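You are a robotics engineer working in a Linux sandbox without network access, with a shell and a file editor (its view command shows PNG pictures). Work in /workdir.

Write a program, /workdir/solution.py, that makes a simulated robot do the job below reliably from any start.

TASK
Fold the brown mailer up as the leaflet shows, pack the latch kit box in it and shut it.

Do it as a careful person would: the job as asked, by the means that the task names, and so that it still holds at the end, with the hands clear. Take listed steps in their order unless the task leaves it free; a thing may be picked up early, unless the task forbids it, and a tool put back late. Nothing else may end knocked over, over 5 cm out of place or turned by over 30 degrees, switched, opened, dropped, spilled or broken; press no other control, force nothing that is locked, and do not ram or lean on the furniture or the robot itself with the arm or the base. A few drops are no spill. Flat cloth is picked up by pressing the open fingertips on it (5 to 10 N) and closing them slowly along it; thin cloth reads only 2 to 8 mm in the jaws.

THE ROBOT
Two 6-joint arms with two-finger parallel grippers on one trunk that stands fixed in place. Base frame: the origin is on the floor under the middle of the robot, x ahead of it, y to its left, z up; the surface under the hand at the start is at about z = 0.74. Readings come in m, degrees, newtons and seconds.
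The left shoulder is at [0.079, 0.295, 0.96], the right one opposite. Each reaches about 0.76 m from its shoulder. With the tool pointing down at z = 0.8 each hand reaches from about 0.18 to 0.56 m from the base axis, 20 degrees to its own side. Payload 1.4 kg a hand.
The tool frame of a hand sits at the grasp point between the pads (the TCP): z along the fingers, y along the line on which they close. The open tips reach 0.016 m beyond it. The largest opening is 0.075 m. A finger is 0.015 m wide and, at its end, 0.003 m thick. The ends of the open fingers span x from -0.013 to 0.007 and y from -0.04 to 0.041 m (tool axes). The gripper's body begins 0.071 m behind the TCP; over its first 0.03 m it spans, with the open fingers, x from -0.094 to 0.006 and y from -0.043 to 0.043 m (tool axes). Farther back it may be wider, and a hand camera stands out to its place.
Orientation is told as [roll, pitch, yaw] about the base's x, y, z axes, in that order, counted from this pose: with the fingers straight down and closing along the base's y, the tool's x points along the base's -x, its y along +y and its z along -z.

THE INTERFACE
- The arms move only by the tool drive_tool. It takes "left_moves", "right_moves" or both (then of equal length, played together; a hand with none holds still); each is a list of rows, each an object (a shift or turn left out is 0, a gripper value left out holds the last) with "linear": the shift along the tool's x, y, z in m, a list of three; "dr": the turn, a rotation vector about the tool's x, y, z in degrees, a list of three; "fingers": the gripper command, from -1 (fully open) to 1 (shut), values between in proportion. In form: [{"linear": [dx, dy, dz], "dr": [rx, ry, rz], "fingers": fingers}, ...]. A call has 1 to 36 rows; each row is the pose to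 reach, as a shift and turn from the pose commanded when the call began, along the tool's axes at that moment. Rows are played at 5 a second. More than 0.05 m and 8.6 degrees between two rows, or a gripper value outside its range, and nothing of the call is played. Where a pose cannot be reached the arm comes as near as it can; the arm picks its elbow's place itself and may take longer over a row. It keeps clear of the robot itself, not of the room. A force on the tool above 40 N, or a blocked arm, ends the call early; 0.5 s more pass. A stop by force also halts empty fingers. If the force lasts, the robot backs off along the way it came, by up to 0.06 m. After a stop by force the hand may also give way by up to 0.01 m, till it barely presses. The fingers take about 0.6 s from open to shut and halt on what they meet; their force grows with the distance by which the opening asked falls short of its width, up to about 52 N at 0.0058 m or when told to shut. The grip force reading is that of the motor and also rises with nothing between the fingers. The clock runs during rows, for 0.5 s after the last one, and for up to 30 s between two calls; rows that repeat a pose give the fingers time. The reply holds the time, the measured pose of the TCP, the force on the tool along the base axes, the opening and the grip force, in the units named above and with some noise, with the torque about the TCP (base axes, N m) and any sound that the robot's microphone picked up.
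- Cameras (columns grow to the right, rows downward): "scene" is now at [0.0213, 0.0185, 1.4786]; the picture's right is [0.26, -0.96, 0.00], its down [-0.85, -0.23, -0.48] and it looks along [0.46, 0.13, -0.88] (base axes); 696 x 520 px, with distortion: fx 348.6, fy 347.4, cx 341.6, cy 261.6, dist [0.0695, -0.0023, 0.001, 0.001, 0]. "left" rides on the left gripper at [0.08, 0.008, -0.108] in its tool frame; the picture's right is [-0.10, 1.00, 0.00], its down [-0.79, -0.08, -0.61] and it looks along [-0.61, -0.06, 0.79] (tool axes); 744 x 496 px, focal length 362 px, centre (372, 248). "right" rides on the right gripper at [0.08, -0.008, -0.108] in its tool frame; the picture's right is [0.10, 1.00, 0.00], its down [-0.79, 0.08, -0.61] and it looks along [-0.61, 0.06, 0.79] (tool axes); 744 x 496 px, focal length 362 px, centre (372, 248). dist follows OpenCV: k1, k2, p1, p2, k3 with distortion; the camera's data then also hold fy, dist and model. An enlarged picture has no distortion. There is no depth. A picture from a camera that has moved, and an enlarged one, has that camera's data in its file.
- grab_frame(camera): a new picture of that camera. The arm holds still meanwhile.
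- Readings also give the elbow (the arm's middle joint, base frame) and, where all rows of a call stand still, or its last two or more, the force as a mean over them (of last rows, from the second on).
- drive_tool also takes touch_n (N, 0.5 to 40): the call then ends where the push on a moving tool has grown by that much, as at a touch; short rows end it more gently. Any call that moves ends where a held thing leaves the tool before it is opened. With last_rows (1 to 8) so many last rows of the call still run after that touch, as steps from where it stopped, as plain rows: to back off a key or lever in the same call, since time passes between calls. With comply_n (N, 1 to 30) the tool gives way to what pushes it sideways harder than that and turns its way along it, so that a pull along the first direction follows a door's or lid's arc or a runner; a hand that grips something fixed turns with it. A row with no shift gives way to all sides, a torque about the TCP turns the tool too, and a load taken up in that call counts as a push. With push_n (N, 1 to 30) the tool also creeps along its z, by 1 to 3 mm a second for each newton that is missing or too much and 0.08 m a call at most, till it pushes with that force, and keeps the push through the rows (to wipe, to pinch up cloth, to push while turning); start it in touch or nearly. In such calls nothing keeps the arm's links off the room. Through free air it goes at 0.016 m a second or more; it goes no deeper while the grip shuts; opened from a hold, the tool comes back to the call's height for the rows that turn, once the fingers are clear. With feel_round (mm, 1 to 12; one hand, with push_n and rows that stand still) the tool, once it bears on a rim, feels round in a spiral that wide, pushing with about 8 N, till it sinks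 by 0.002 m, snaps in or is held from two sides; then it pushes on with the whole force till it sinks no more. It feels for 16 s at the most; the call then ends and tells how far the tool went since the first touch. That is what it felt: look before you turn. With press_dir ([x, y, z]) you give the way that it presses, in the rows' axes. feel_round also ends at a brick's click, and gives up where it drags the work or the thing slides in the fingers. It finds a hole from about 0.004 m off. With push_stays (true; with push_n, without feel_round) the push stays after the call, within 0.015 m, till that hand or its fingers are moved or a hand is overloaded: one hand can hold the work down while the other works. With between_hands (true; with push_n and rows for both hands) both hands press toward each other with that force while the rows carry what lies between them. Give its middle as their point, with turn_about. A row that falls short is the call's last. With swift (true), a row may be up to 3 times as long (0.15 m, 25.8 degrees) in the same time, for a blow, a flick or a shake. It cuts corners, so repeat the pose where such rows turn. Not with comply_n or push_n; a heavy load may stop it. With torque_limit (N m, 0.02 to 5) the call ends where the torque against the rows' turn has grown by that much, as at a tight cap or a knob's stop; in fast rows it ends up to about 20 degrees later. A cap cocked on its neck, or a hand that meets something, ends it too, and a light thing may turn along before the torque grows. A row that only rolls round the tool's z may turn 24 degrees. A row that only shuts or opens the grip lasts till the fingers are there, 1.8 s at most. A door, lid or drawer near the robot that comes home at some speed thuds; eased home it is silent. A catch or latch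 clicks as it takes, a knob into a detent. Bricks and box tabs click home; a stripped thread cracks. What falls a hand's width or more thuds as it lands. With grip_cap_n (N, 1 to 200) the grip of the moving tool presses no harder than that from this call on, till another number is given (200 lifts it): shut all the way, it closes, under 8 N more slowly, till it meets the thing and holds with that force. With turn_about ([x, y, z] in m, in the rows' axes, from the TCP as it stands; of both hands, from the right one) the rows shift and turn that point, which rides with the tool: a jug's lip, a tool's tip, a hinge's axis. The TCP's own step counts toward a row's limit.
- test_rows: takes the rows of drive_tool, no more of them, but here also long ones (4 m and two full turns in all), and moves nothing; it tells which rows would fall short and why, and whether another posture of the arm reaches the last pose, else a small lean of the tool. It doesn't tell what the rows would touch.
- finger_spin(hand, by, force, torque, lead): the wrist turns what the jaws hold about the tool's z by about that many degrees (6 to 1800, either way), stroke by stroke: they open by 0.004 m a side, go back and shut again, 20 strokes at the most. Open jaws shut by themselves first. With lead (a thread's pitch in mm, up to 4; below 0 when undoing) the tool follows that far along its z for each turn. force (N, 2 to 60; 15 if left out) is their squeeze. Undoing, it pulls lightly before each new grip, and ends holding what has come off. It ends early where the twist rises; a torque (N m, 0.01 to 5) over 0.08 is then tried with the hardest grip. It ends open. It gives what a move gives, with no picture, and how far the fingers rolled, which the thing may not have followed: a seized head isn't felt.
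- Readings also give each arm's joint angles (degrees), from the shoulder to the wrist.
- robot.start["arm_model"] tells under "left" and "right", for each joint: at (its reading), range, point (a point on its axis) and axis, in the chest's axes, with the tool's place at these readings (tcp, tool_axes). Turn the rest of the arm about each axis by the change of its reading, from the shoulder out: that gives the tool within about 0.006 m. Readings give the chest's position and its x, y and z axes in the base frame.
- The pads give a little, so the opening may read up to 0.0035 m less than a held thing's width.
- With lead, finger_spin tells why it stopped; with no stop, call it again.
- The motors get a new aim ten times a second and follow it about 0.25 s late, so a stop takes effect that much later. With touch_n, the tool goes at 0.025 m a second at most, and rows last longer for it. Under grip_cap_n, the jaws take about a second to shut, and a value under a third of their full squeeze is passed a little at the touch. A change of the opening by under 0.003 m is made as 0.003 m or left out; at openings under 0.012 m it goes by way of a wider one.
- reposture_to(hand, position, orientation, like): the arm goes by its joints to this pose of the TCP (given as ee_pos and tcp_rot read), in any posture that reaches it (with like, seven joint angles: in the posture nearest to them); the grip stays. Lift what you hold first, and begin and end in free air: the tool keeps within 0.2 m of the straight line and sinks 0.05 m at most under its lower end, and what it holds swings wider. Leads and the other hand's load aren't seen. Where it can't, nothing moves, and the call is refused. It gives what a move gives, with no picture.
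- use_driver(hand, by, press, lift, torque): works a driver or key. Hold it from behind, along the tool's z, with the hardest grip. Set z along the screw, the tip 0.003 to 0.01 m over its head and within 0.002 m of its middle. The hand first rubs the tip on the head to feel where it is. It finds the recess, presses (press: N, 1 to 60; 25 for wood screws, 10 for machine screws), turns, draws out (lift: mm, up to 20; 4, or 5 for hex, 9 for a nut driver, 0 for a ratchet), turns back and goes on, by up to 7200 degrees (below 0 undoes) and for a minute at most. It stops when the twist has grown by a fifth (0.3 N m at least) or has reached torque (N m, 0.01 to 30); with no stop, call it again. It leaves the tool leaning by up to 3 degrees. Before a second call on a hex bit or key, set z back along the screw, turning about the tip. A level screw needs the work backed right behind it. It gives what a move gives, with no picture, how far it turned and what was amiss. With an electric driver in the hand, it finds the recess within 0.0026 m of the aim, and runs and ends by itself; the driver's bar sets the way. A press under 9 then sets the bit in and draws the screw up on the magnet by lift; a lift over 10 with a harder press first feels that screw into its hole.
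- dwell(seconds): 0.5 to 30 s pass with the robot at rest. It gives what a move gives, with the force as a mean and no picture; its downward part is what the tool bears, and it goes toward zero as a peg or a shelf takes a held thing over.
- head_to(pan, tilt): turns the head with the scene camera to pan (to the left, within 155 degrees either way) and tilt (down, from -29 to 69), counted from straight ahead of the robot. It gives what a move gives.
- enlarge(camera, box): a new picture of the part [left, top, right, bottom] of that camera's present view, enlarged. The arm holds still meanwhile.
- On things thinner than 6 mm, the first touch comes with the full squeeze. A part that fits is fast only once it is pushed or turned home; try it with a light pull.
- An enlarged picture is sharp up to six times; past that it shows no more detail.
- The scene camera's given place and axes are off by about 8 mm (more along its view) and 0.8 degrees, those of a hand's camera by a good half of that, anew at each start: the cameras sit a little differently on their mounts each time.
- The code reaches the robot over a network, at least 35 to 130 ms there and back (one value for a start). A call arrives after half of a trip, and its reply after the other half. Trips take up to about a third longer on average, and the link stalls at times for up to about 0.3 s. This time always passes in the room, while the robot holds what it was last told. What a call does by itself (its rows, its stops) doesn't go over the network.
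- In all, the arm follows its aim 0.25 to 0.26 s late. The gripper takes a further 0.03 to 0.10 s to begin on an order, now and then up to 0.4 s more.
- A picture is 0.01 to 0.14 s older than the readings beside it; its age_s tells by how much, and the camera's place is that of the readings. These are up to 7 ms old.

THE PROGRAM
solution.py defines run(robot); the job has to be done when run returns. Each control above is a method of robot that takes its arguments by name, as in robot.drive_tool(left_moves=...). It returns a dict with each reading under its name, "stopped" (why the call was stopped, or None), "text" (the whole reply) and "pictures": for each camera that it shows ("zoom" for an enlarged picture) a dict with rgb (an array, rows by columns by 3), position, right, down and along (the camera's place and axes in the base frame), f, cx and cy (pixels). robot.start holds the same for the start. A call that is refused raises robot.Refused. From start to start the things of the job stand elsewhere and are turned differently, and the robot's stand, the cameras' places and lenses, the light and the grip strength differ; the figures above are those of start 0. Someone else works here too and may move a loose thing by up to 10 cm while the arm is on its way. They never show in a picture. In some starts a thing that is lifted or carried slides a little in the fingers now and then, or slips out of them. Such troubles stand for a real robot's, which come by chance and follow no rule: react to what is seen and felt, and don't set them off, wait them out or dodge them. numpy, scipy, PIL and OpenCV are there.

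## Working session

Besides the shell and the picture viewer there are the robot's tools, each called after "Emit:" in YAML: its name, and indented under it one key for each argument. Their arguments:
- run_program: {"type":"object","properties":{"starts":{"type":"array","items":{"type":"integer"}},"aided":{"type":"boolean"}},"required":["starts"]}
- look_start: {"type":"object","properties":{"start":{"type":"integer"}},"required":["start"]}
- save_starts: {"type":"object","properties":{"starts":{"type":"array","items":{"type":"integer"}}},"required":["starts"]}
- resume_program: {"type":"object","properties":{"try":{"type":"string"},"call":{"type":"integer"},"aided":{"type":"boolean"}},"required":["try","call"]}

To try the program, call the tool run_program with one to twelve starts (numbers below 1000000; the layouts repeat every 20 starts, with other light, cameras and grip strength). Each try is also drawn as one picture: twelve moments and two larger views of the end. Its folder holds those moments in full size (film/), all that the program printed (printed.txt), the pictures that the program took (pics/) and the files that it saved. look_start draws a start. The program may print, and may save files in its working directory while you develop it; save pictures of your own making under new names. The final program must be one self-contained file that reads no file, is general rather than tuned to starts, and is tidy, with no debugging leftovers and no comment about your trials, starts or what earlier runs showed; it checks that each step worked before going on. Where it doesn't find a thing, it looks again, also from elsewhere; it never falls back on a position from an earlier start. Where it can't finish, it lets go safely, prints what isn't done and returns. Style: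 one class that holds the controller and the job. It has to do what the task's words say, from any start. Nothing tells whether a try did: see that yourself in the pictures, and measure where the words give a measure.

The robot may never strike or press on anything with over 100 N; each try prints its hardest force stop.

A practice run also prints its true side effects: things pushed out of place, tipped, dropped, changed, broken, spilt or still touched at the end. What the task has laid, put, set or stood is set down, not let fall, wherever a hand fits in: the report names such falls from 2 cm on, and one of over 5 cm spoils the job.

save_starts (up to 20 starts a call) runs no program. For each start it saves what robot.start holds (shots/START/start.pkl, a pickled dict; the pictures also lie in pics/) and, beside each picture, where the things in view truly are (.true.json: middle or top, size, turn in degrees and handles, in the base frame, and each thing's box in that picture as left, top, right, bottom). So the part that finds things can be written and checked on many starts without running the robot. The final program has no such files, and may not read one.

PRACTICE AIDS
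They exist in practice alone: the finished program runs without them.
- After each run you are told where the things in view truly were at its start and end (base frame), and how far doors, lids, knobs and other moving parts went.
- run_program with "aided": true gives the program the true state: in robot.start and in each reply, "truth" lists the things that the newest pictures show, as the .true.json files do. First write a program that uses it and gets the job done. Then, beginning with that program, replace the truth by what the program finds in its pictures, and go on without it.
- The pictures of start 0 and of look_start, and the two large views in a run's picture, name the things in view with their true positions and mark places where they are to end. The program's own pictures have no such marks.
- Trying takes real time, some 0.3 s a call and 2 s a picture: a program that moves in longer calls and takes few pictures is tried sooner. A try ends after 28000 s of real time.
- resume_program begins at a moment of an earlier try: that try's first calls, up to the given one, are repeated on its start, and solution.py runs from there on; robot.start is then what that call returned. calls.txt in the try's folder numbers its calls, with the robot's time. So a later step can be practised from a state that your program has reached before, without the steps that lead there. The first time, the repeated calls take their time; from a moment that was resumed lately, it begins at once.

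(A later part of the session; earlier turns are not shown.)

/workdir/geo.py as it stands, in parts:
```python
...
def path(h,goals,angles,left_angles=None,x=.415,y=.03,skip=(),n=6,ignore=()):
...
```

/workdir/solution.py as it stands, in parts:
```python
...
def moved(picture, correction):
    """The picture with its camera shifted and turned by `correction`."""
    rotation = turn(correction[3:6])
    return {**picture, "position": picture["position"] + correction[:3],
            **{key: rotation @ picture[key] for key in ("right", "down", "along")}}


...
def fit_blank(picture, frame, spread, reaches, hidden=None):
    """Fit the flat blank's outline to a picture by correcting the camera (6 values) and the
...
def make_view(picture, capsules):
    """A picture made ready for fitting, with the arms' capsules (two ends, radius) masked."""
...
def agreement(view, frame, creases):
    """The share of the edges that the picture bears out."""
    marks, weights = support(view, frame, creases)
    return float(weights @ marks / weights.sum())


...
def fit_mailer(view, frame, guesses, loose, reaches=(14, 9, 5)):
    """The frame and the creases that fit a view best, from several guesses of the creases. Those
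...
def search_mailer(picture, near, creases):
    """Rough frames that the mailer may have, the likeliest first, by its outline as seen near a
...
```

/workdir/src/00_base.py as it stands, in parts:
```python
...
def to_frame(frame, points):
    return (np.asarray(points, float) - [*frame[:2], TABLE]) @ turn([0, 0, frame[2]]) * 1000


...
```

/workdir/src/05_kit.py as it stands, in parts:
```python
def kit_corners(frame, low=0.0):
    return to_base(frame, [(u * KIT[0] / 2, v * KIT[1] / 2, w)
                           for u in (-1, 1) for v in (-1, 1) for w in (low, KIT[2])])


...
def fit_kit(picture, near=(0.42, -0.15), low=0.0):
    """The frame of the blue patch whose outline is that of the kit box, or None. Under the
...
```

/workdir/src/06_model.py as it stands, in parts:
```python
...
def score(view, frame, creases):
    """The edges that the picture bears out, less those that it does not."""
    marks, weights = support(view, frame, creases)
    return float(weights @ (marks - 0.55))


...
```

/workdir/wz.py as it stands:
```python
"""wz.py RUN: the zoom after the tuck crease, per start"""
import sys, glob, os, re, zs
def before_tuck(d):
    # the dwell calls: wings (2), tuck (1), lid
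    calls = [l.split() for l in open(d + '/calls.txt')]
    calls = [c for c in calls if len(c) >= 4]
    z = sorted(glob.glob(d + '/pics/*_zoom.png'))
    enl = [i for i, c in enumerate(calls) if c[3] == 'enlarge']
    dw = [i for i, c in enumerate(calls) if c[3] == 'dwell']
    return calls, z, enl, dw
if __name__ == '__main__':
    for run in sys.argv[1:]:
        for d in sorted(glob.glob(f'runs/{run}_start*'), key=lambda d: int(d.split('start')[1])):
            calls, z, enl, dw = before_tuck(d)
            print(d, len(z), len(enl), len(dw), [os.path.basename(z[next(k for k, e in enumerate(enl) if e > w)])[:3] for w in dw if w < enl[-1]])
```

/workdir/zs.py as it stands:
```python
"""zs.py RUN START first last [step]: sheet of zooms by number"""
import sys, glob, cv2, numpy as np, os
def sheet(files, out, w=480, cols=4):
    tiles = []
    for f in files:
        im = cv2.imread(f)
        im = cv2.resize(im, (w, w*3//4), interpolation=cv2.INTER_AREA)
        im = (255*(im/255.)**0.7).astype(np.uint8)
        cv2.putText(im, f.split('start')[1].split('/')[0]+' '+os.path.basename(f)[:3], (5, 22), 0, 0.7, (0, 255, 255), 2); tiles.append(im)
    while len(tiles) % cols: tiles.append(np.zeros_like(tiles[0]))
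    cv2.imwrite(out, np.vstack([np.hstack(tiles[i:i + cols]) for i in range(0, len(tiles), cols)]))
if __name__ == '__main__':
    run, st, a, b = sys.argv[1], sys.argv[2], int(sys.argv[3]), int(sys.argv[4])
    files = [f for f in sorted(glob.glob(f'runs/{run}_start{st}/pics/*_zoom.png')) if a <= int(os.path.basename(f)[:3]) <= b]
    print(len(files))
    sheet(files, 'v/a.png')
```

```bash
cd /workdir && cat > wm.py <<'EOF'
"""measure the wings on recorded zooms of final-build runs"""
import sys, glob, os, json, cv2, numpy as np, pickle, importlib.util
import wz, zs
spec = importlib.util.spec_from_file_location('S', 'runs/092_start54/solution.py'); S = importlib.util.module_from_spec(spec); spec.loader.exec_module(S)
def load(f):
    j = json.load(open(f[:-4] + '.json'))
    p = {k: (np.array(v) if isinstance(v, list) else v) for k, v in j.items()}
    p['rgb'] = cv2.imread(f)[..., ::-1].copy(); return p
def one(d):
    calls, z, enl, dw = wz.before_tuck(d)
    after = [next(k for k, e in enumerate(enl) if e > w) for w in dw if w < enl[-1]]
    # the last find_blank: two zooms before the second calibration
    second = after[14]
    bench, close = load(z[second - 2]), load(z[second - 1])
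    err = None
    for frame in S.search_mailer(bench, S.BLANK_PLACE, S.FLAT):
        fit = S.fit_blank(close, frame, [0.008] * 3 + [0.012] * 3 + [0.05, 0.05, 0.2], (24, 16, 8, 4, 3))
        if fit and fit.share > 0.7: err = fit.camera; break
    out = []
    cre = dict.fromkeys(S.FLAT, 90.0); cre.update({'lid': 0, 'tuck': 0, 'left wing': 10, 'right wing': 85})
    files = []
    for k, (frame, change) in zip(after[34:37], ((S.FLAP_PLACE, {}), (S.FLAP_PLACE, {'left wing': 85}), (S.LID_PLACE, {'tuck': 47}))):
        pic = S.moved(load(z[k]), err); files.append(z[k])
        view = S.make_view(pic, [])
        cre.update(change)
        fr, cre = S.fit_mailer(view, frame, [cre], ['left wing', 'right wing'], (24, 14, 9, 5))
        out.append((fr, dict(cre), S.agreement(view, fr, cre)))
    return d, out, files, err
if __name__ == '__main__':
    from multiprocessing import Pool
    ds = [d for run in sys.argv[1:] for d in sorted(glob.glob(f'runs/{run}_start*'), key=lambda d: int(d.split('start')[1]))]
    res = Pool(4).map(one, ds)
    pickle.dump(res, open('wm.pkl', 'wb'))
    for d, out, files, err in res:
        print(d[5:], ' | '.join(f"R{c['right wing']:5.1f} L{c['left wing']:5.1f} lid{c['lid']:5.1f} a{a:.2f}" for fr, c, a in out), 'tuck %.0f' % out[2][1]['tuck'], np.round(out[0][0], 3))
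EOF
OMP_NUM_THREADS=1 python3 wm.py 090 092
```

```text
090_start24 R 87.7 L  6.1 lid -0.4 a0.90 | R 92.6 L 83.6 lid -1.1 a0.93 | R 93.2 L 82.8 lid -1.7 a0.95 tuck 45 [ 0.382  0.018 -1.587]
090_start25 R 87.4 L  7.2 lid -1.8 a0.90 | R 87.2 L 87.7 lid -2.0 a0.93 | R 86.3 L 88.5 lid -2.0 a0.94 tuck 44 [ 0.384  0.023 -1.552]
090_start26 R 92.6 L  7.2 lid -0.9 a0.91 | R 98.7 L 82.4 lid -3.1 a0.93 | R 94.2 L 83.2 lid -3.4 a0.95 tuck 48 [ 0.392  0.024 -1.579]
090_start27 R 90.6 L  6.1 lid -0.7 a0.89 | R 90.8 L 85.4 lid -1.4 a0.94 | R 91.3 L 84.8 lid -1.1 a0.92 tuck 48 [ 0.384  0.018 -1.584]
090_start28 R 90.0 L  6.7 lid -1.4 a0.90 | R 90.5 L 85.2 lid -1.2 a0.94 | R 90.4 L 85.2 lid -1.1 a0.94 tuck 47 [ 0.397  0.026 -1.566]
090_start29 R 90.7 L  6.2 lid -1.0 a0.87 | R 92.4 L 85.3 lid -1.3 a0.91 | R 92.3 L 85.9 lid -1.1 a0.95 tuck 47 [ 0.392  0.02  -1.573]
090_start30 R 90.0 L  7.5 lid -1.9 a0.91 | R 90.4 L 85.7 lid -1.8 a0.94 | R 89.1 L 86.6 lid -1.7 a0.94 tuck 47 [ 0.392  0.022 -1.539]
090_start31 R 93.1 L  7.4 lid -1.1 a0.90 | R 92.9 L 83.3 lid -2.4 a0.93 | R 92.2 L 84.0 lid -1.9 a0.94 tuck 47 [ 0.383  0.023 -1.587]
090_start32 R 93.2 L  7.4 lid -1.3 a0.91 | R 98.0 L 83.4 lid -3.3 a0.95 | R 94.7 L 83.4 lid -4.2 a0.95 tuck 44 [ 0.401  0.026 -1.585]
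090_start33 R 87.1 L  6.9 lid -1.0 a0.90 | R 87.3 L 84.5 lid -1.5 a0.94 | R 90.3 L 85.3 lid -0.7 a0.92 tuck 46 [ 0.38   0.026 -1.581]
090_start34 R 90.5 L  7.6 lid -1.5 a0.91 | R 90.2 L 86.2 lid -1.9 a0.94 | R 89.8 L 86.7 lid -2.2 a0.95 tuck 47 [ 0.386  0.03  -1.575]
090_start35 R 85.0 L  7.0 lid -2.0 a0.89 | R 85.4 L 89.4 lid -1.2 a0.91 | R 85.5 L 89.2 lid -2.2 a0.94 tuck 45 [ 0.401  0.019 -1.537]
092_start47 R 91.0 L 24.5 lid  0.4 a0.73 | R 91.3 L 84.0 lid -1.1 a0.77 | R 90.4 L 85.6 lid -3.2 a0.82 tuck 38 [ 0.396  0.022 -1.586]
092_start48 R 87.6 L104.7 lid -3.1 a0.68 | R 87.8 L 92.3 lid -1.9 a0.72 | R 91.2 L 91.3 lid -0.6 a0.78 tuck 53 [ 0.385  0.025 -1.576]
092_start49 R 89.4 L  7.4 lid -1.7 a0.91 | R 90.1 L 97.1 lid -1.5 a0.95 | R 89.5 L 97.7 lid -3.6 a0.94 tuck 45 [ 0.385  0.022 -1.57 ]
092_start50 R 88.7 L  7.2 lid -2.0 a0.91 | R 89.8 L 92.9 lid -2.1 a0.93 | R 89.8 L 92.5 lid -2.3 a0.94 tuck 46 [ 0.388  0.033 -1.543]
092_start51 R 88.4 L  6.4 lid -1.8 a0.90 | R 90.2 L 91.5 lid -1.7 a0.95 | R 89.5 L 91.9 lid -1.4 a0.93 tuck 47 [ 0.385  0.028 -1.582]
092_start52 R 92.4 L  7.4 lid -1.2 a0.92 | R 91.5 L 89.6 lid -2.0 a0.95 | R 91.2 L 89.6 lid -1.7 a0.96 tuck 47 [ 0.392  0.028 -1.582]
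092_start54 R 81.5 L  8.0 lid -1.2 a0.90 | R 80.7 L 89.3 lid -1.9 a0.94 | R 80.7 L 89.1 lid -2.0 a0.94 tuck 44 [ 0.388  0.05  -1.575]
092_start55 R 91.2 L  7.0 lid -1.5 a0.91 | R 97.1 L 88.7 lid -2.7 a0.94 | R 92.7 L 89.5 lid -2.6 a0.94 tuck 47 [ 0.394  0.032 -1.593]
092_start56 R 99.7 L  7.6 lid -1.0 a0.92 | R 98.0 L 86.3 lid -3.1 a0.96 | R 94.2 L 86.5 lid -3.4 a0.96 tuck 48 [ 0.38   0.026 -1.594]
092_start57 R 87.9 L  7.4 lid -1.3 a0.90 | R 91.5 L 90.7 lid -1.3 a0.94 | R 90.7 L 91.4 lid -1.3 a0.95 tuck 47 [ 0.384  0.019 -1.575]
092_start58 R 88.0 L  6.8 lid -1.7 a0.91 | R 88.8 L 92.5 lid -1.7 a0.95 | R 87.6 L 93.9 lid -1.7 a0.95 tuck 47 [ 0.387  0.023 -1.55 ]
092_start59 R 80.1 L  7.8 lid -2.6 a0.89 | R 79.9 L 93.9 lid -2.9 a0.94 | R 79.3 L 95.8 lid -3.7 a0.95 tuck 47 [ 0.399  0.049 -1.556]
```

```bash
cd /workdir && python3 -c "
import zs
fs=[f'runs/092_start54/pics/{n}_zoom.png' for n in (424,433,440,448,451,454,469)]+['runs/092_start54/pics/425_zoom.png']+[f'runs/092_start59/pics/{n}_zoom.png' for n in (435,443,451,458,461,476,521,543)]
zs.sheet(fs,'v/a.png',440)
"; grep -n "def is_at" -A8 src/*.py; grep -n "def take_kit" -A62 src/30_prepare.py
```

```text
src/30_prepare.py:82:    def is_at(self, target, slack=1.0):
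src/30_prepare.py-83-        return np.all(np.abs(self.frame - target) < slack * np.array([0.007, 0.015, 0.045]))
src/30_prepare.py-84-
src/30_prepare.py-85-    def drag(self, target):
src/30_prepare.py-86-        """Slide the mailer toward a frame under two fingertips on its flat side flaps."""
src/30_prepare.py-87-        start = self.frame
src/30_prepare.py-88-
src/30_prepare.py-89-        def place(hand, share, w):
src/30_prepare.py-90-            spot = to_base(start + share * (target - start), (135 * SIDE[hand], 20, w))
37:    def take_kit(self, kit):
38-        """Grip the kit box and lift it just clear. Tells the lean that it keeps in the jaws."""
39-        kit, lean = self.plan_grip(kit)
40-        self.reach(right=self.over_kit(kit, 85, 75, lean))
41-        now = fit_kit(self.look(kit_corners(kit), 60), kit[:2])
42-        self.note("hover", now, lean)
43-        if now is not None and differs(now, kit, 0.008, 0.2):
44-            raise Setback("the kit box has been moved")
45-        self.move(right=[self.over_kit(kit, 40, 75, lean)])
46-        self.move(40, right=[self.over_kit(kit, 8, 75, lean)] * 4)
47-        if self.where("right")[2] > self.aimed("right")[0][2] + 7:
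48-            raise Setback("a finger came down on the kit box")
49-        self.grip("right", 0, 30)
50-        self.note("gripped")
51-        if not self.has_kit():
52-            raise Setback("the kit box was missed")
53-        self.carry_kit(self.over_kit(kit, 24, 0, lean))
54-        return lean * [0, 1]
55-
56-    def carry_kit(self, *goals):
57-        self.move(right=goals)
58-        if not self.has_kit():
59-            raise Setback("the kit box slipped")
60-
61-    def set_kit_aside(self, lean=(0, 0)):
62-        """Set the held kit box down at its waiting place, by way of the front if the box is up."""
63-        place, axes = self.aimed("right")[:2]
64-        if self.creases["right inner"] > 45 and place[0] < 200:
65-            self.carry_kit(*(goal(at, axes) for at in ((*place[:2], 92), *KIT_ROUTE[1::-1])))
66-        self.carry_kit(*(self.over_kit(KIT_PLACE, height, 0, lean) for height in (24, 14)))
67-        self.move(20, right=[self.over_kit(KIT_PLACE, 8, 0, lean)])
68-        self.grip("right", 75)
69-        self.move(right=[self.over_kit(KIT_PLACE, 70, 75, lean)])
70-
71-    def clear_kit(self):
72-        """Take the kit box out of the way of the folding. Tells whether it was so already."""
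73-        kit = self.find_kit()
74-        if differs(kit, KIT_PLACE, 0.015, 0.25):
75-            self.set_kit_aside(self.take_kit(kit))
76-            self.park("right")
77-            return False
78-        return True
79-
80-    # ---- Placing the mailer ----
81-
82-    def is_at(self, target, slack=1.0):
83-        return np.all(np.abs(self.frame - target) < slack * np.array([0.007, 0.015, 0.045]))
84-
85-    def drag(self, target):
86-        """Slide the mailer toward a frame under two fingertips on its flat side flaps."""
87-        start = self.frame
88-
89-        def place(hand, share, w):
90-            spot = to_base(start + share * (target - start), (135 * SIDE[hand], 20, w))
91-            return to_frame(start, spot) * [SIDE[hand], 1, 1]
92-
93-        def at(hand, share, w, press=0.0, pull=0.0):
94-            axes = turn([0, 0, SIDE[hand] * (target[2] - start[2])]) @ leaning(170, 25, -15)
95-            way = unit(place(hand, share + 0.1, w) - place(hand, share, w))
96-            force = (pull * way - [0, 0, press]) * loads[hand]
97-            return goal(place(hand, share, w), axes, 0, force)
98-
99-        # The finger that has farther to go presses harder, or the card would stay behind it.
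```

View /workdir/v/a.png

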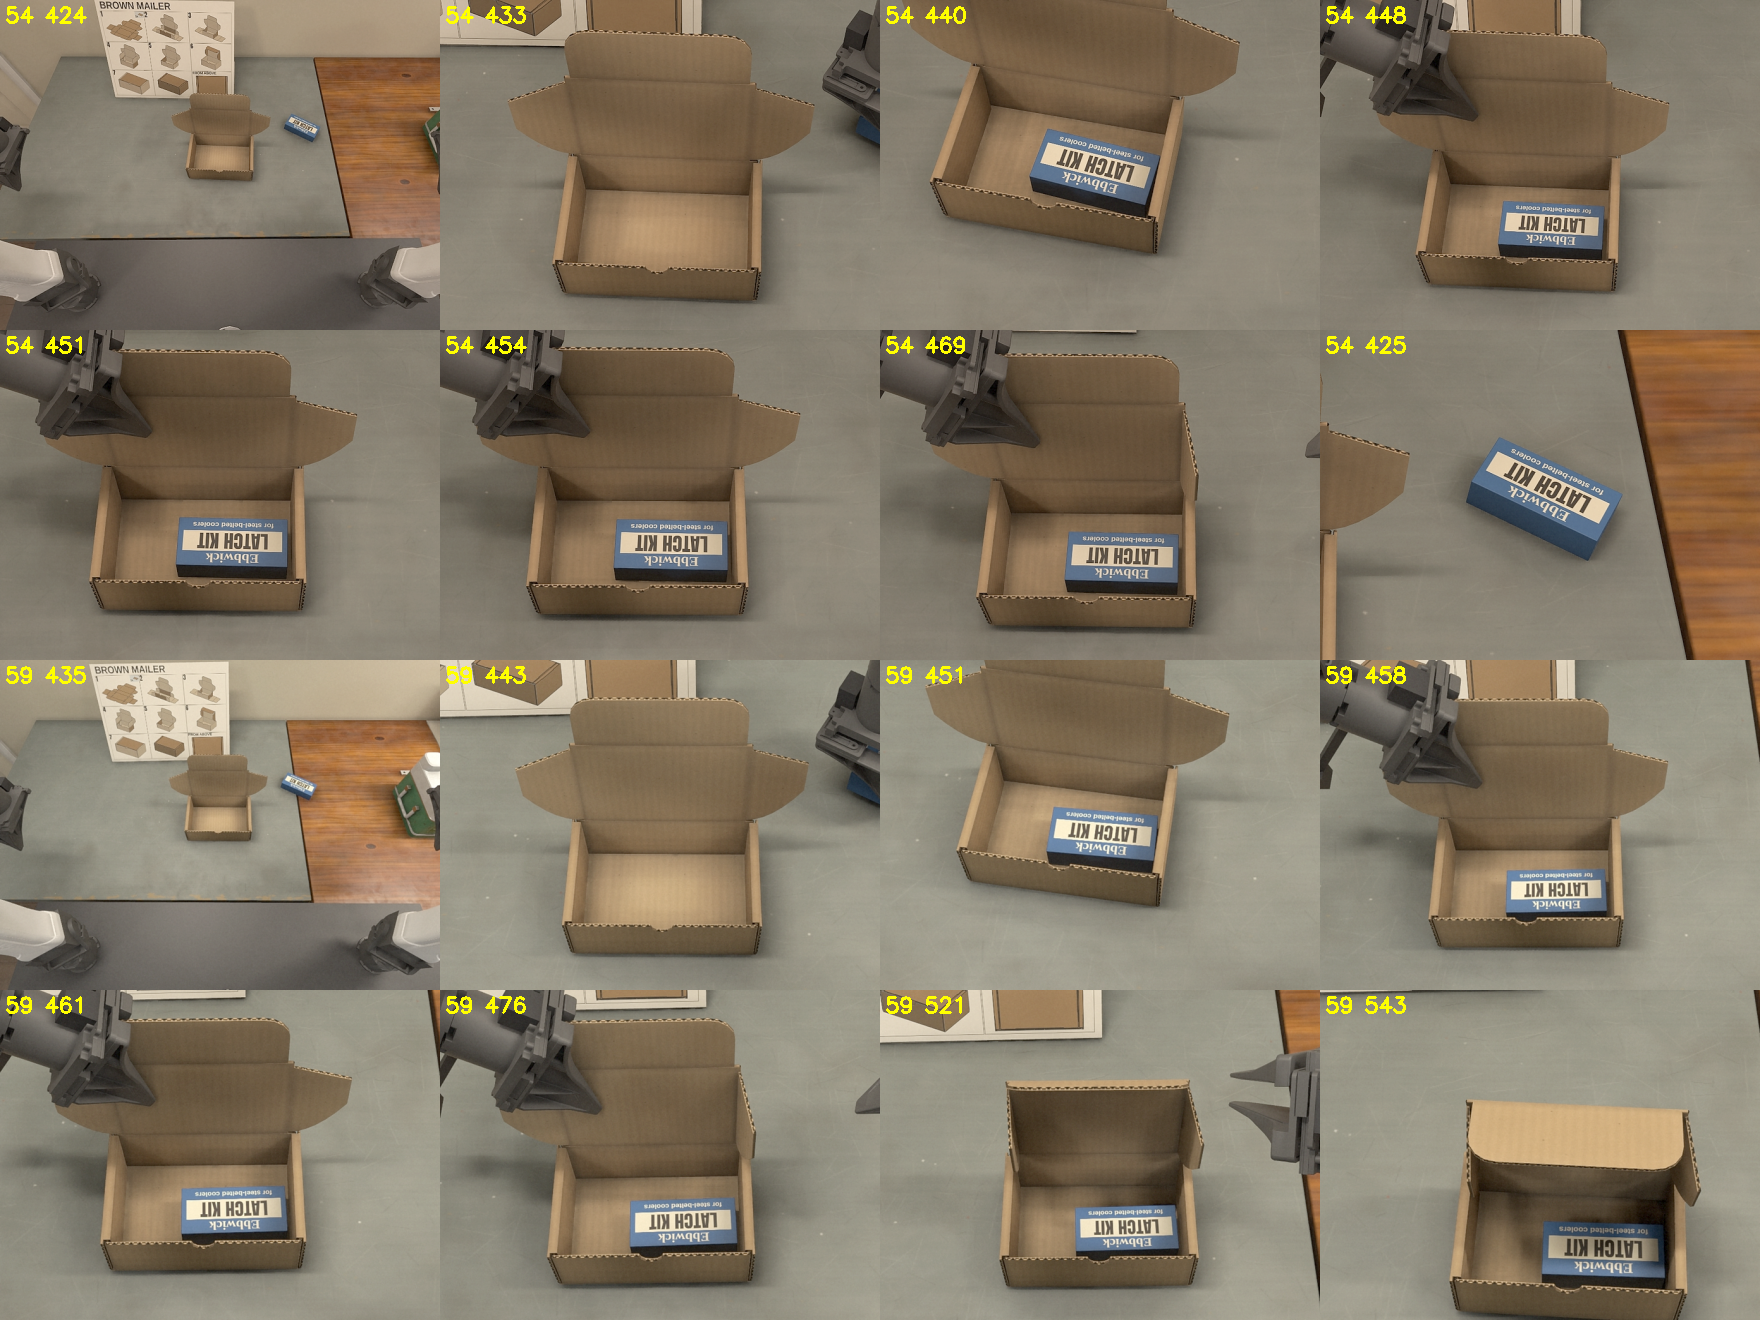

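```bash
cd /workdir && cat > wm2.py <<'EOF'
"""frames through packing and the right wing"""
import sys, glob, os, pickle, numpy as np, wz, wm, zs
S = wm.S
res = {r[0]: r for r in pickle.load(open('wm.pkl', 'rb'))}
def one(d):
    calls, z, enl, dw = wz.before_tuck(d)
    err, files = res[d][3], res[d][2]
    k = z.index(files[0])
    cre = dict.fromkeys(S.FLAT, 90.0); cre.update({'lid': 0, 'tuck': 0, 'left wing': 7, 'right wing': 0})
    out = []
    for f in z[k - 7:k + 1]:
        raw = wm.load(f)
        if not 1200 < raw['f'] < 2000: continue
        pic = S.moved(raw, err); view = S.make_view(pic, [])
        if f == files[0]: cre['right wing'] = 85
        fits = [S.fit_mailer(view, np.array(p), [cre], [], (24, 14, 9, 5)) for p in (S.BOX_PLACE, S.FLAP_PLACE, S.BOX_PLACE + [0.02, 0.025, -0.1])]
        fr, c = max(fits, key=lambda fit: S.score(view, *fit))
        kit = S.fit_kit(pic, fr[:2], 25)
        out.append((f, fr, c, S.agreement(view, fr, c), None if kit is None else S.to_frame(fr, S.kit_corners(kit)).mean(0)))
    return d, out
if __name__ == '__main__':
    from multiprocessing import Pool
    r2 = Pool(4).map(one, list(res))
    pickle.dump(r2, open('wm2.pkl', 'wb'))
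    for d, out in r2:
        print(d[5:8], d[14:], ' | '.join(f"{os.path.basename(f)[:3]} {fr[0]*1000:.0f},{fr[1]*1000:.0f},{np.degrees(fr[2])+90:.0f}" for f, fr, c, a, kit in out), 'kit', None if out[-1][4] is None else np.round(out[-1][4][:2]), 'R%.0f' % res[d][1][1][1]['right wing'])
EOF
OMP_NUM_THREADS=1 python3 wm2.py
```

```text
090 24 422 420,23,-2 | 429 420,23,-2 | 437 418,24,-1 | 444 420,25,-2 | 447 382,17,-0 | 462 382,18,-1 kit [ 1. -1.] R93
090 25 453 411,29,-1 | 460 413,29,-2 | 468 409,30,-0 | 475 411,30,-1 | 478 384,23,0 | 493 384,23,1 kit [-1. -1.] R87
090 26 445 434,30,-2 | 452 435,30,-2 | 460 433,31,-1 | 467 435,30,-2 | 470 393,23,0 | 485 392,24,-0 kit [0. 2.] R99
090 27 429 418,24,-1 | 436 420,25,-2 | 444 417,26,-1 | 451 419,26,-3 | 454 384,17,-0 | 469 384,18,-1 kit [-4.  1.] R91
090 28 420 434,31,-1 | 428 431,32,-0 | 435 433,33,-1 | 438 399,25,0 | 453 397,26,0 kit [-2.  1.] R90
090 29 454 423,32,-1 | 461 424,33,-1 | 469 422,33,-1 | 476 424,33,-2 | 479 393,19,0 | 494 392,20,-0 kit [-1.  1.] R92
090 30 416 424,28,1 | 423 425,28,1 | 431 422,29,2 | 438 423,28,1 | 441 392,21,1 | 456 392,22,2 kit [ 1. -0.] R90
090 31 410 420,29,-2 | 418 422,29,-2 | 425 419,30,-1 | 433 422,31,-2 | 436 384,23,-0 | 451 383,23,-1 kit [0. 1.] R93
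090 32 421 439,30,-3 | 428 441,30,-3 | 436 437,31,-2 | 443 441,33,-4 | 446 402,25,-0 | 461 401,27,-1 kit [0. 1.] R98
090 33 411 413,35,-2 | 419 414,35,-2 | 426 411,36,-2 | 434 412,36,-3 | 437 380,25,-0 | 452 380,26,-1 kit [-3.  1.] R87
090 34 444 429,37,0 | 451 425,38,2 | 459 429,38,0 | 462 386,29,0 | 477 386,30,-0 kit [-4. -1.] R90
090 35 411 435,21,2 | 419 437,22,2 | 426 436,22,2 | 434 436,22,2 | 437 400,19,1 | 452 401,19,2 kit [3. 0.] R85
092 47 428 409,29,-2 | 435 406,30,-1 | 442 408,29,-2 | 446 397,20,-0 | 460 396,21,-1 kit [ -4. -25.] R91
092 48 427 450,27,0 | 435 451,27,0 | 442 447,28,2 | 450 451,29,-0 | 453 416,23,0 | 468 415,25,-0 kit [1. 2.] R88
092 49 409 418,31,-0 | 417 420,31,-0 | 424 418,31,1 | 432 418,30,-0 | 435 387,22,0 | 450 385,23,0 kit [-1. -1.] R90
092 50 415 421,39,1 | 422 422,39,1 | 430 418,41,2 | 437 420,41,1 | 440 387,33,1 | 455 388,33,2 kit [-2. -0.] R90
092 51 421 421,32,-0 | 429 423,32,-1 | 436 420,33,0 | 444 423,35,-1 | 447 386,27,-0 | 462 385,28,-1 kit [-1.  0.] R90
092 52 440 424,34,-1 | 447 425,34,-1 | 454 422,36,0 | 462 426,37,-2 | 465 392,28,-0 | 480 392,29,-1 kit [0. 0.] R92
092 54 425 426,45,-2 | 433 427,45,-2 | 440 437,79,-11 | 448 438,65,-2 | 451 396,52,-0 | 454 386,37,0 | 469 388,50,-0 kit [30. -2.] R81
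092 55 443 440,39,-1 | 451 442,39,-1 | 458 441,39,-1 | 466 441,40,-2 | 469 395,30,-0 | 483 395,32,-1 kit [0. 1.] R97
092 56 411 415,35,-1 | 418 416,35,-1 | 426 415,35,-1 | 433 416,35,-2 | 436 381,25,-1 | 451 380,27,-1 kit [-2. -0.] R98
092 57 433 426,27,-2 | 440 427,27,-2 | 448 424,26,-3 | 455 425,26,-2 | 458 386,17,-0 | 473 384,19,-0 kit [-0.  1.] R91
092 58 418 435,55,-6 | 425 426,25,0 | 433 423,25,0 | 440 424,25,0 | 443 387,23,1 | 458 387,23,1 kit [0. 0.] R89
092 59 436 429,28,0 | 443 430,29,-1 | 451 435,58,-8 | 458 439,45,-0 | 461 400,37,1 | 476 399,49,1 kit [29. -8.] R80
```

```bash
cd /workdir && ls runs/092_start54/film runs/092_start59/film; sed -n 364,386p runs/092_start54/calls.txt; echo; sed -n 372,396p runs/092_start59/calls.txt; echo; sed -n 364,384p runs/092_start57/calls.txt; sed -n 1,36p src/30_prepare.py; cat src/05_kit.py
```

```text
runs/092_start54/film:
00_0s.png
01_32s.png
02_89s.png
03_130s.png
04_199s.png
05_290s.png
06_465s.png
07_642s.png
08_800s.png
09_955s.png
10_1143s.png
11_1189s.png

runs/092_start59/film:
00_0s.png
01_36s.png
02_92s.png
03_139s.png
04_196s.png
05_278s.png
06_445s.png
07_616s.png
08_763s.png
09_892s.png
10_1050s.png
11_1107s.png
364 687.5 s drive_tool
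365 690.3 s drive_tool
366 691.3 s drive_tool
367 694.7 s drive_tool
368 697.9 s drive_tool
369 701.3 s drive_tool
370 701.4 s enlarge
371 704.9 s drive_tool
372 706.1 s drive_tool
373 707.6 s drive_tool
374 711.7 s drive_tool
375 711.7 s enlarge
376 711.9 s enlarge
377 712.0 s enlarge
378 719.2 s drive_tool
379 719.3 s enlarge
380 721.7 s drive_tool
381 723.7 s drive_tool
382 725.7 s drive_tool
383 726.9 s drive_tool
384 726.9 s enlarge
385 733.2 s drive_tool
386 738.8 s drive_tool

372 705.1 s drive_tool
373 706.5 s drive_tool
374 707.7 s drive_tool
375 710.5 s drive_tool
376 713.3 s drive_tool
377 714.2 s drive_tool
378 717.6 s drive_tool
379 720.8 s drive_tool
380 724.2 s drive_tool
381 724.2 s enlarge
382 727.9 s drive_tool
383 729.0 s drive_tool
384 730.4 s drive_tool
385 734.5 s drive_tool
386 734.6 s enlarge
387 734.6 s enlarge
388 734.7 s enlarge
389 742.0 s drive_tool
390 742.0 s enlarge
391 743.4 s drive_tool
392 745.8 s drive_tool
393 747.8 s drive_tool
394 749.1 s drive_tool
395 749.2 s enlarge
396 756.1 s drive_tool

364 681.4 s drive_tool
365 682.4 s drive_tool
366 685.0 s drive_tool
367 686.3 s drive_tool
368 689.1 s drive_tool
369 691.9 s drive_tool
370 692.9 s drive_tool
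371 694.3 s drive_tool
372 695.0 s drive_tool
373 697.9 s drive_tool
374 700.7 s drive_tool
375 701.7 s drive_tool
376 705.1 s drive_tool
377 708.3 s drive_tool
378 711.7 s drive_tool
379 711.8 s enlarge
380 715.2 s drive_tool
381 716.4 s drive_tool
382 717.8 s drive_tool
383 722.1 s drive_tool
384 722.2 s enlarge
    # ---- The kit box ----

    def find_kit(self):
        """The kit box's frame, from a wide picture and a close one."""
        for pose in HEAD_POSES:
            self.turn_head(*pose)
            kit = fit_kit(self.look(BENCH))
            if kit is not None:
                kit = fit_kit(self.look(kit_corners(kit), 25), kit[:2])
            if kit is not None:
                self.turn_head(*HEAD_POSES[0])
                self.note("kit", kit)
                return kit
        raise Unfinished("the kit box was not found")

    def over_kit(self, kit, height, opening=0.0, lean=(0, 0)):
        """The right hand's goal above a kit box, with the jaws across its short side. It leans
        about the tool's x and y."""
        axes = leaning(0, 0, np.degrees(kit[2] - self.frame[2])) @ turn([*lean, 0])
        place = to_frame(self.frame, to_base(kit, (0, 0, height + 25 * abs(lean[0]))))
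        return goal(place + axes[:, 0] * 7, axes, opening)

    def plan_grip(self, kit):
        """The kit box's frame taken the handier way round, and the lean that the reach demands."""
        arm, options = self.arms["right"], []
        for yaw in kit[2], kit[2] + np.pi:
            frame = np.array([*kit[:2], yaw])
            tip, tool = self.in_base("right", self.over_kit(frame, 25))[:2]
            q, miss = solve_joints(arm, tip, tool, arm.at)
            lean = turn_vector(tool.T @ true_pose(arm, q, 0.0)[1])[:2]
            options.append((miss - 0.001 * np.cos(yaw - KIT_PLACE[2]), frame, lean))
        return min(options, key=lambda option: option[0])[1:]

    def has_kit(self):
        return self.arms["right"].opening == 0 and abs(self.gap("right") - KIT[1]) < 5

def kit_corners(frame, low=0.0):
    return to_base(frame, [(u * KIT[0] / 2, v * KIT[1] / 2, w)
                           for u in (-1, 1) for v in (-1, 1) for w in (low, KIT[2])])


def differs(kit, other, shift, sine):
    """Whether two frames of the kit box lie farther apart, or are more askew, than that."""
    return np.hypot(*(kit - other)[:2]) > shift or abs(np.sin(kit[2] - other[2])) > sine


def fit_kit(picture, near=(0.42, -0.15), low=0.0):
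    """The frame of the blue patch whose outline is that of the kit box, or None. Under the
    height `low` the box may lie in shadow."""
    rgb = cv2.GaussianBlur(picture["rgb"].astype(np.float32), (0, 0), 0.8)
    tint = (rgb[..., 2] - rgb[..., 0]) / (rgb.sum(2) + 30)
    blue = (tint > np.percentile(tint, 70) + 0.08).astype(np.uint8)
    scale = picture["f"] / 750
    blue = cv2.morphologyEx(blue, cv2.MORPH_CLOSE, np.ones((int(16 * scale) | 1,) * 2, np.uint8))
    bearings = np.radians(np.arange(0, 360, 10))
    bearings = np.array([np.cos(bearings), np.sin(bearings)])
    best = (2.5 * scale, None)
    for outline in cv2.findContours(blue, cv2.RETR_EXTERNAL, cv2.CHAIN_APPROX_SIMPLE)[0]:
        if not 2000 < cv2.contourArea(cv2.convexHull(outline)) / scale ** 2 < 20000:
            continue
        extent = (outline[:, 0] @ bearings).max(0)
        for yaw in np.radians([0, 45, 90, 135]):
            fit = least_squares(
                lambda x: (project(picture, kit_corners(x, low)) @ bearings).max(0) - extent - 0.5,
                [*near, yaw], x_scale=[0.01, 0.01, 0.2], max_nfev=25)
            best = min(best, (np.sqrt(np.mean(fit.fun ** 2)), fit.x), key=lambda b: b[0])
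    return best[1]
```

```bash
cd /workdir && cat runs/090_start33/printed.txt; python3 -c "
import zs,glob,os
fs=[f for f in sorted(glob.glob('runs/090_start33/pics/*_zoom.png')) if int(os.path.basename(f)[:3])>=477]
print(fs)
zs.sheet(fs,'v/a.png',560,3)
"; tail -58 runs/090_start33/calls.txt | awk '{printf "%s:%s:%s ", $1,$2,substr($4,1,3)}'
```

```text
An attempt to shut the lid was cut short: the card does not give way
The mailer is folded, packed and shut.
['runs/090_start33/pics/477_zoom.png', 'runs/090_start33/pics/481_zoom.png', 'runs/090_start33/pics/492_zoom.png', 'runs/090_start33/pics/514_zoom.png', 'runs/090_start33/pics/515_zoom.png', 'runs/090_start33/pics/516_zoom.png', 'runs/090_start33/pics/534_zoom.png', 'runs/090_start33/pics/543_zoom.png']
431:814.2:dri 432:815.2:dri 433:816.3:dri 434:817.3:dri 435:822.1:dri 436:837.6:dwe 437:839.8:dri 438:840.8:dri 439:842.3:dri 440:842.4:enl 441:851.3:dri 442:853.7:dri 443:855.3:dri 444:856.7:dri 445:857.6:dri 446:858.6:dri 447:860.5:dri 448:861.9:dri 449:863.8:dri 450:864.8:dri 451:865.5:dri 452:866.3:dri 453:867.1:rep 454:868.2:dri 455:869.2:dri 456:870.6:dri 457:872.1:dri 458:873.5:dri 459:877.5:dri 460:878.2:rep 461:878.3:enl 462:884.7:enl 463:884.9:enl 464:898.5:dri 465:900.4:dri 466:901.7:dri 467:903.1:dri 468:904.1:dri 469:905.6:dri 470:907.0:dri 471:908.4:dri 472:910.3:dri 473:911.8:dri 474:913.4:dri 475:914.7:dri 476:930.3:dwe 477:933.1:dri 478:934.8:dri 479:938.6:dri 480:938.6:enl 481:944.3:dri 482:947.3:dri 483:949.0:dri 484:964.6:dwe 485:967.4:dri 486:969.1:dri 487:972.9:dri 488:973.0:enl 
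```

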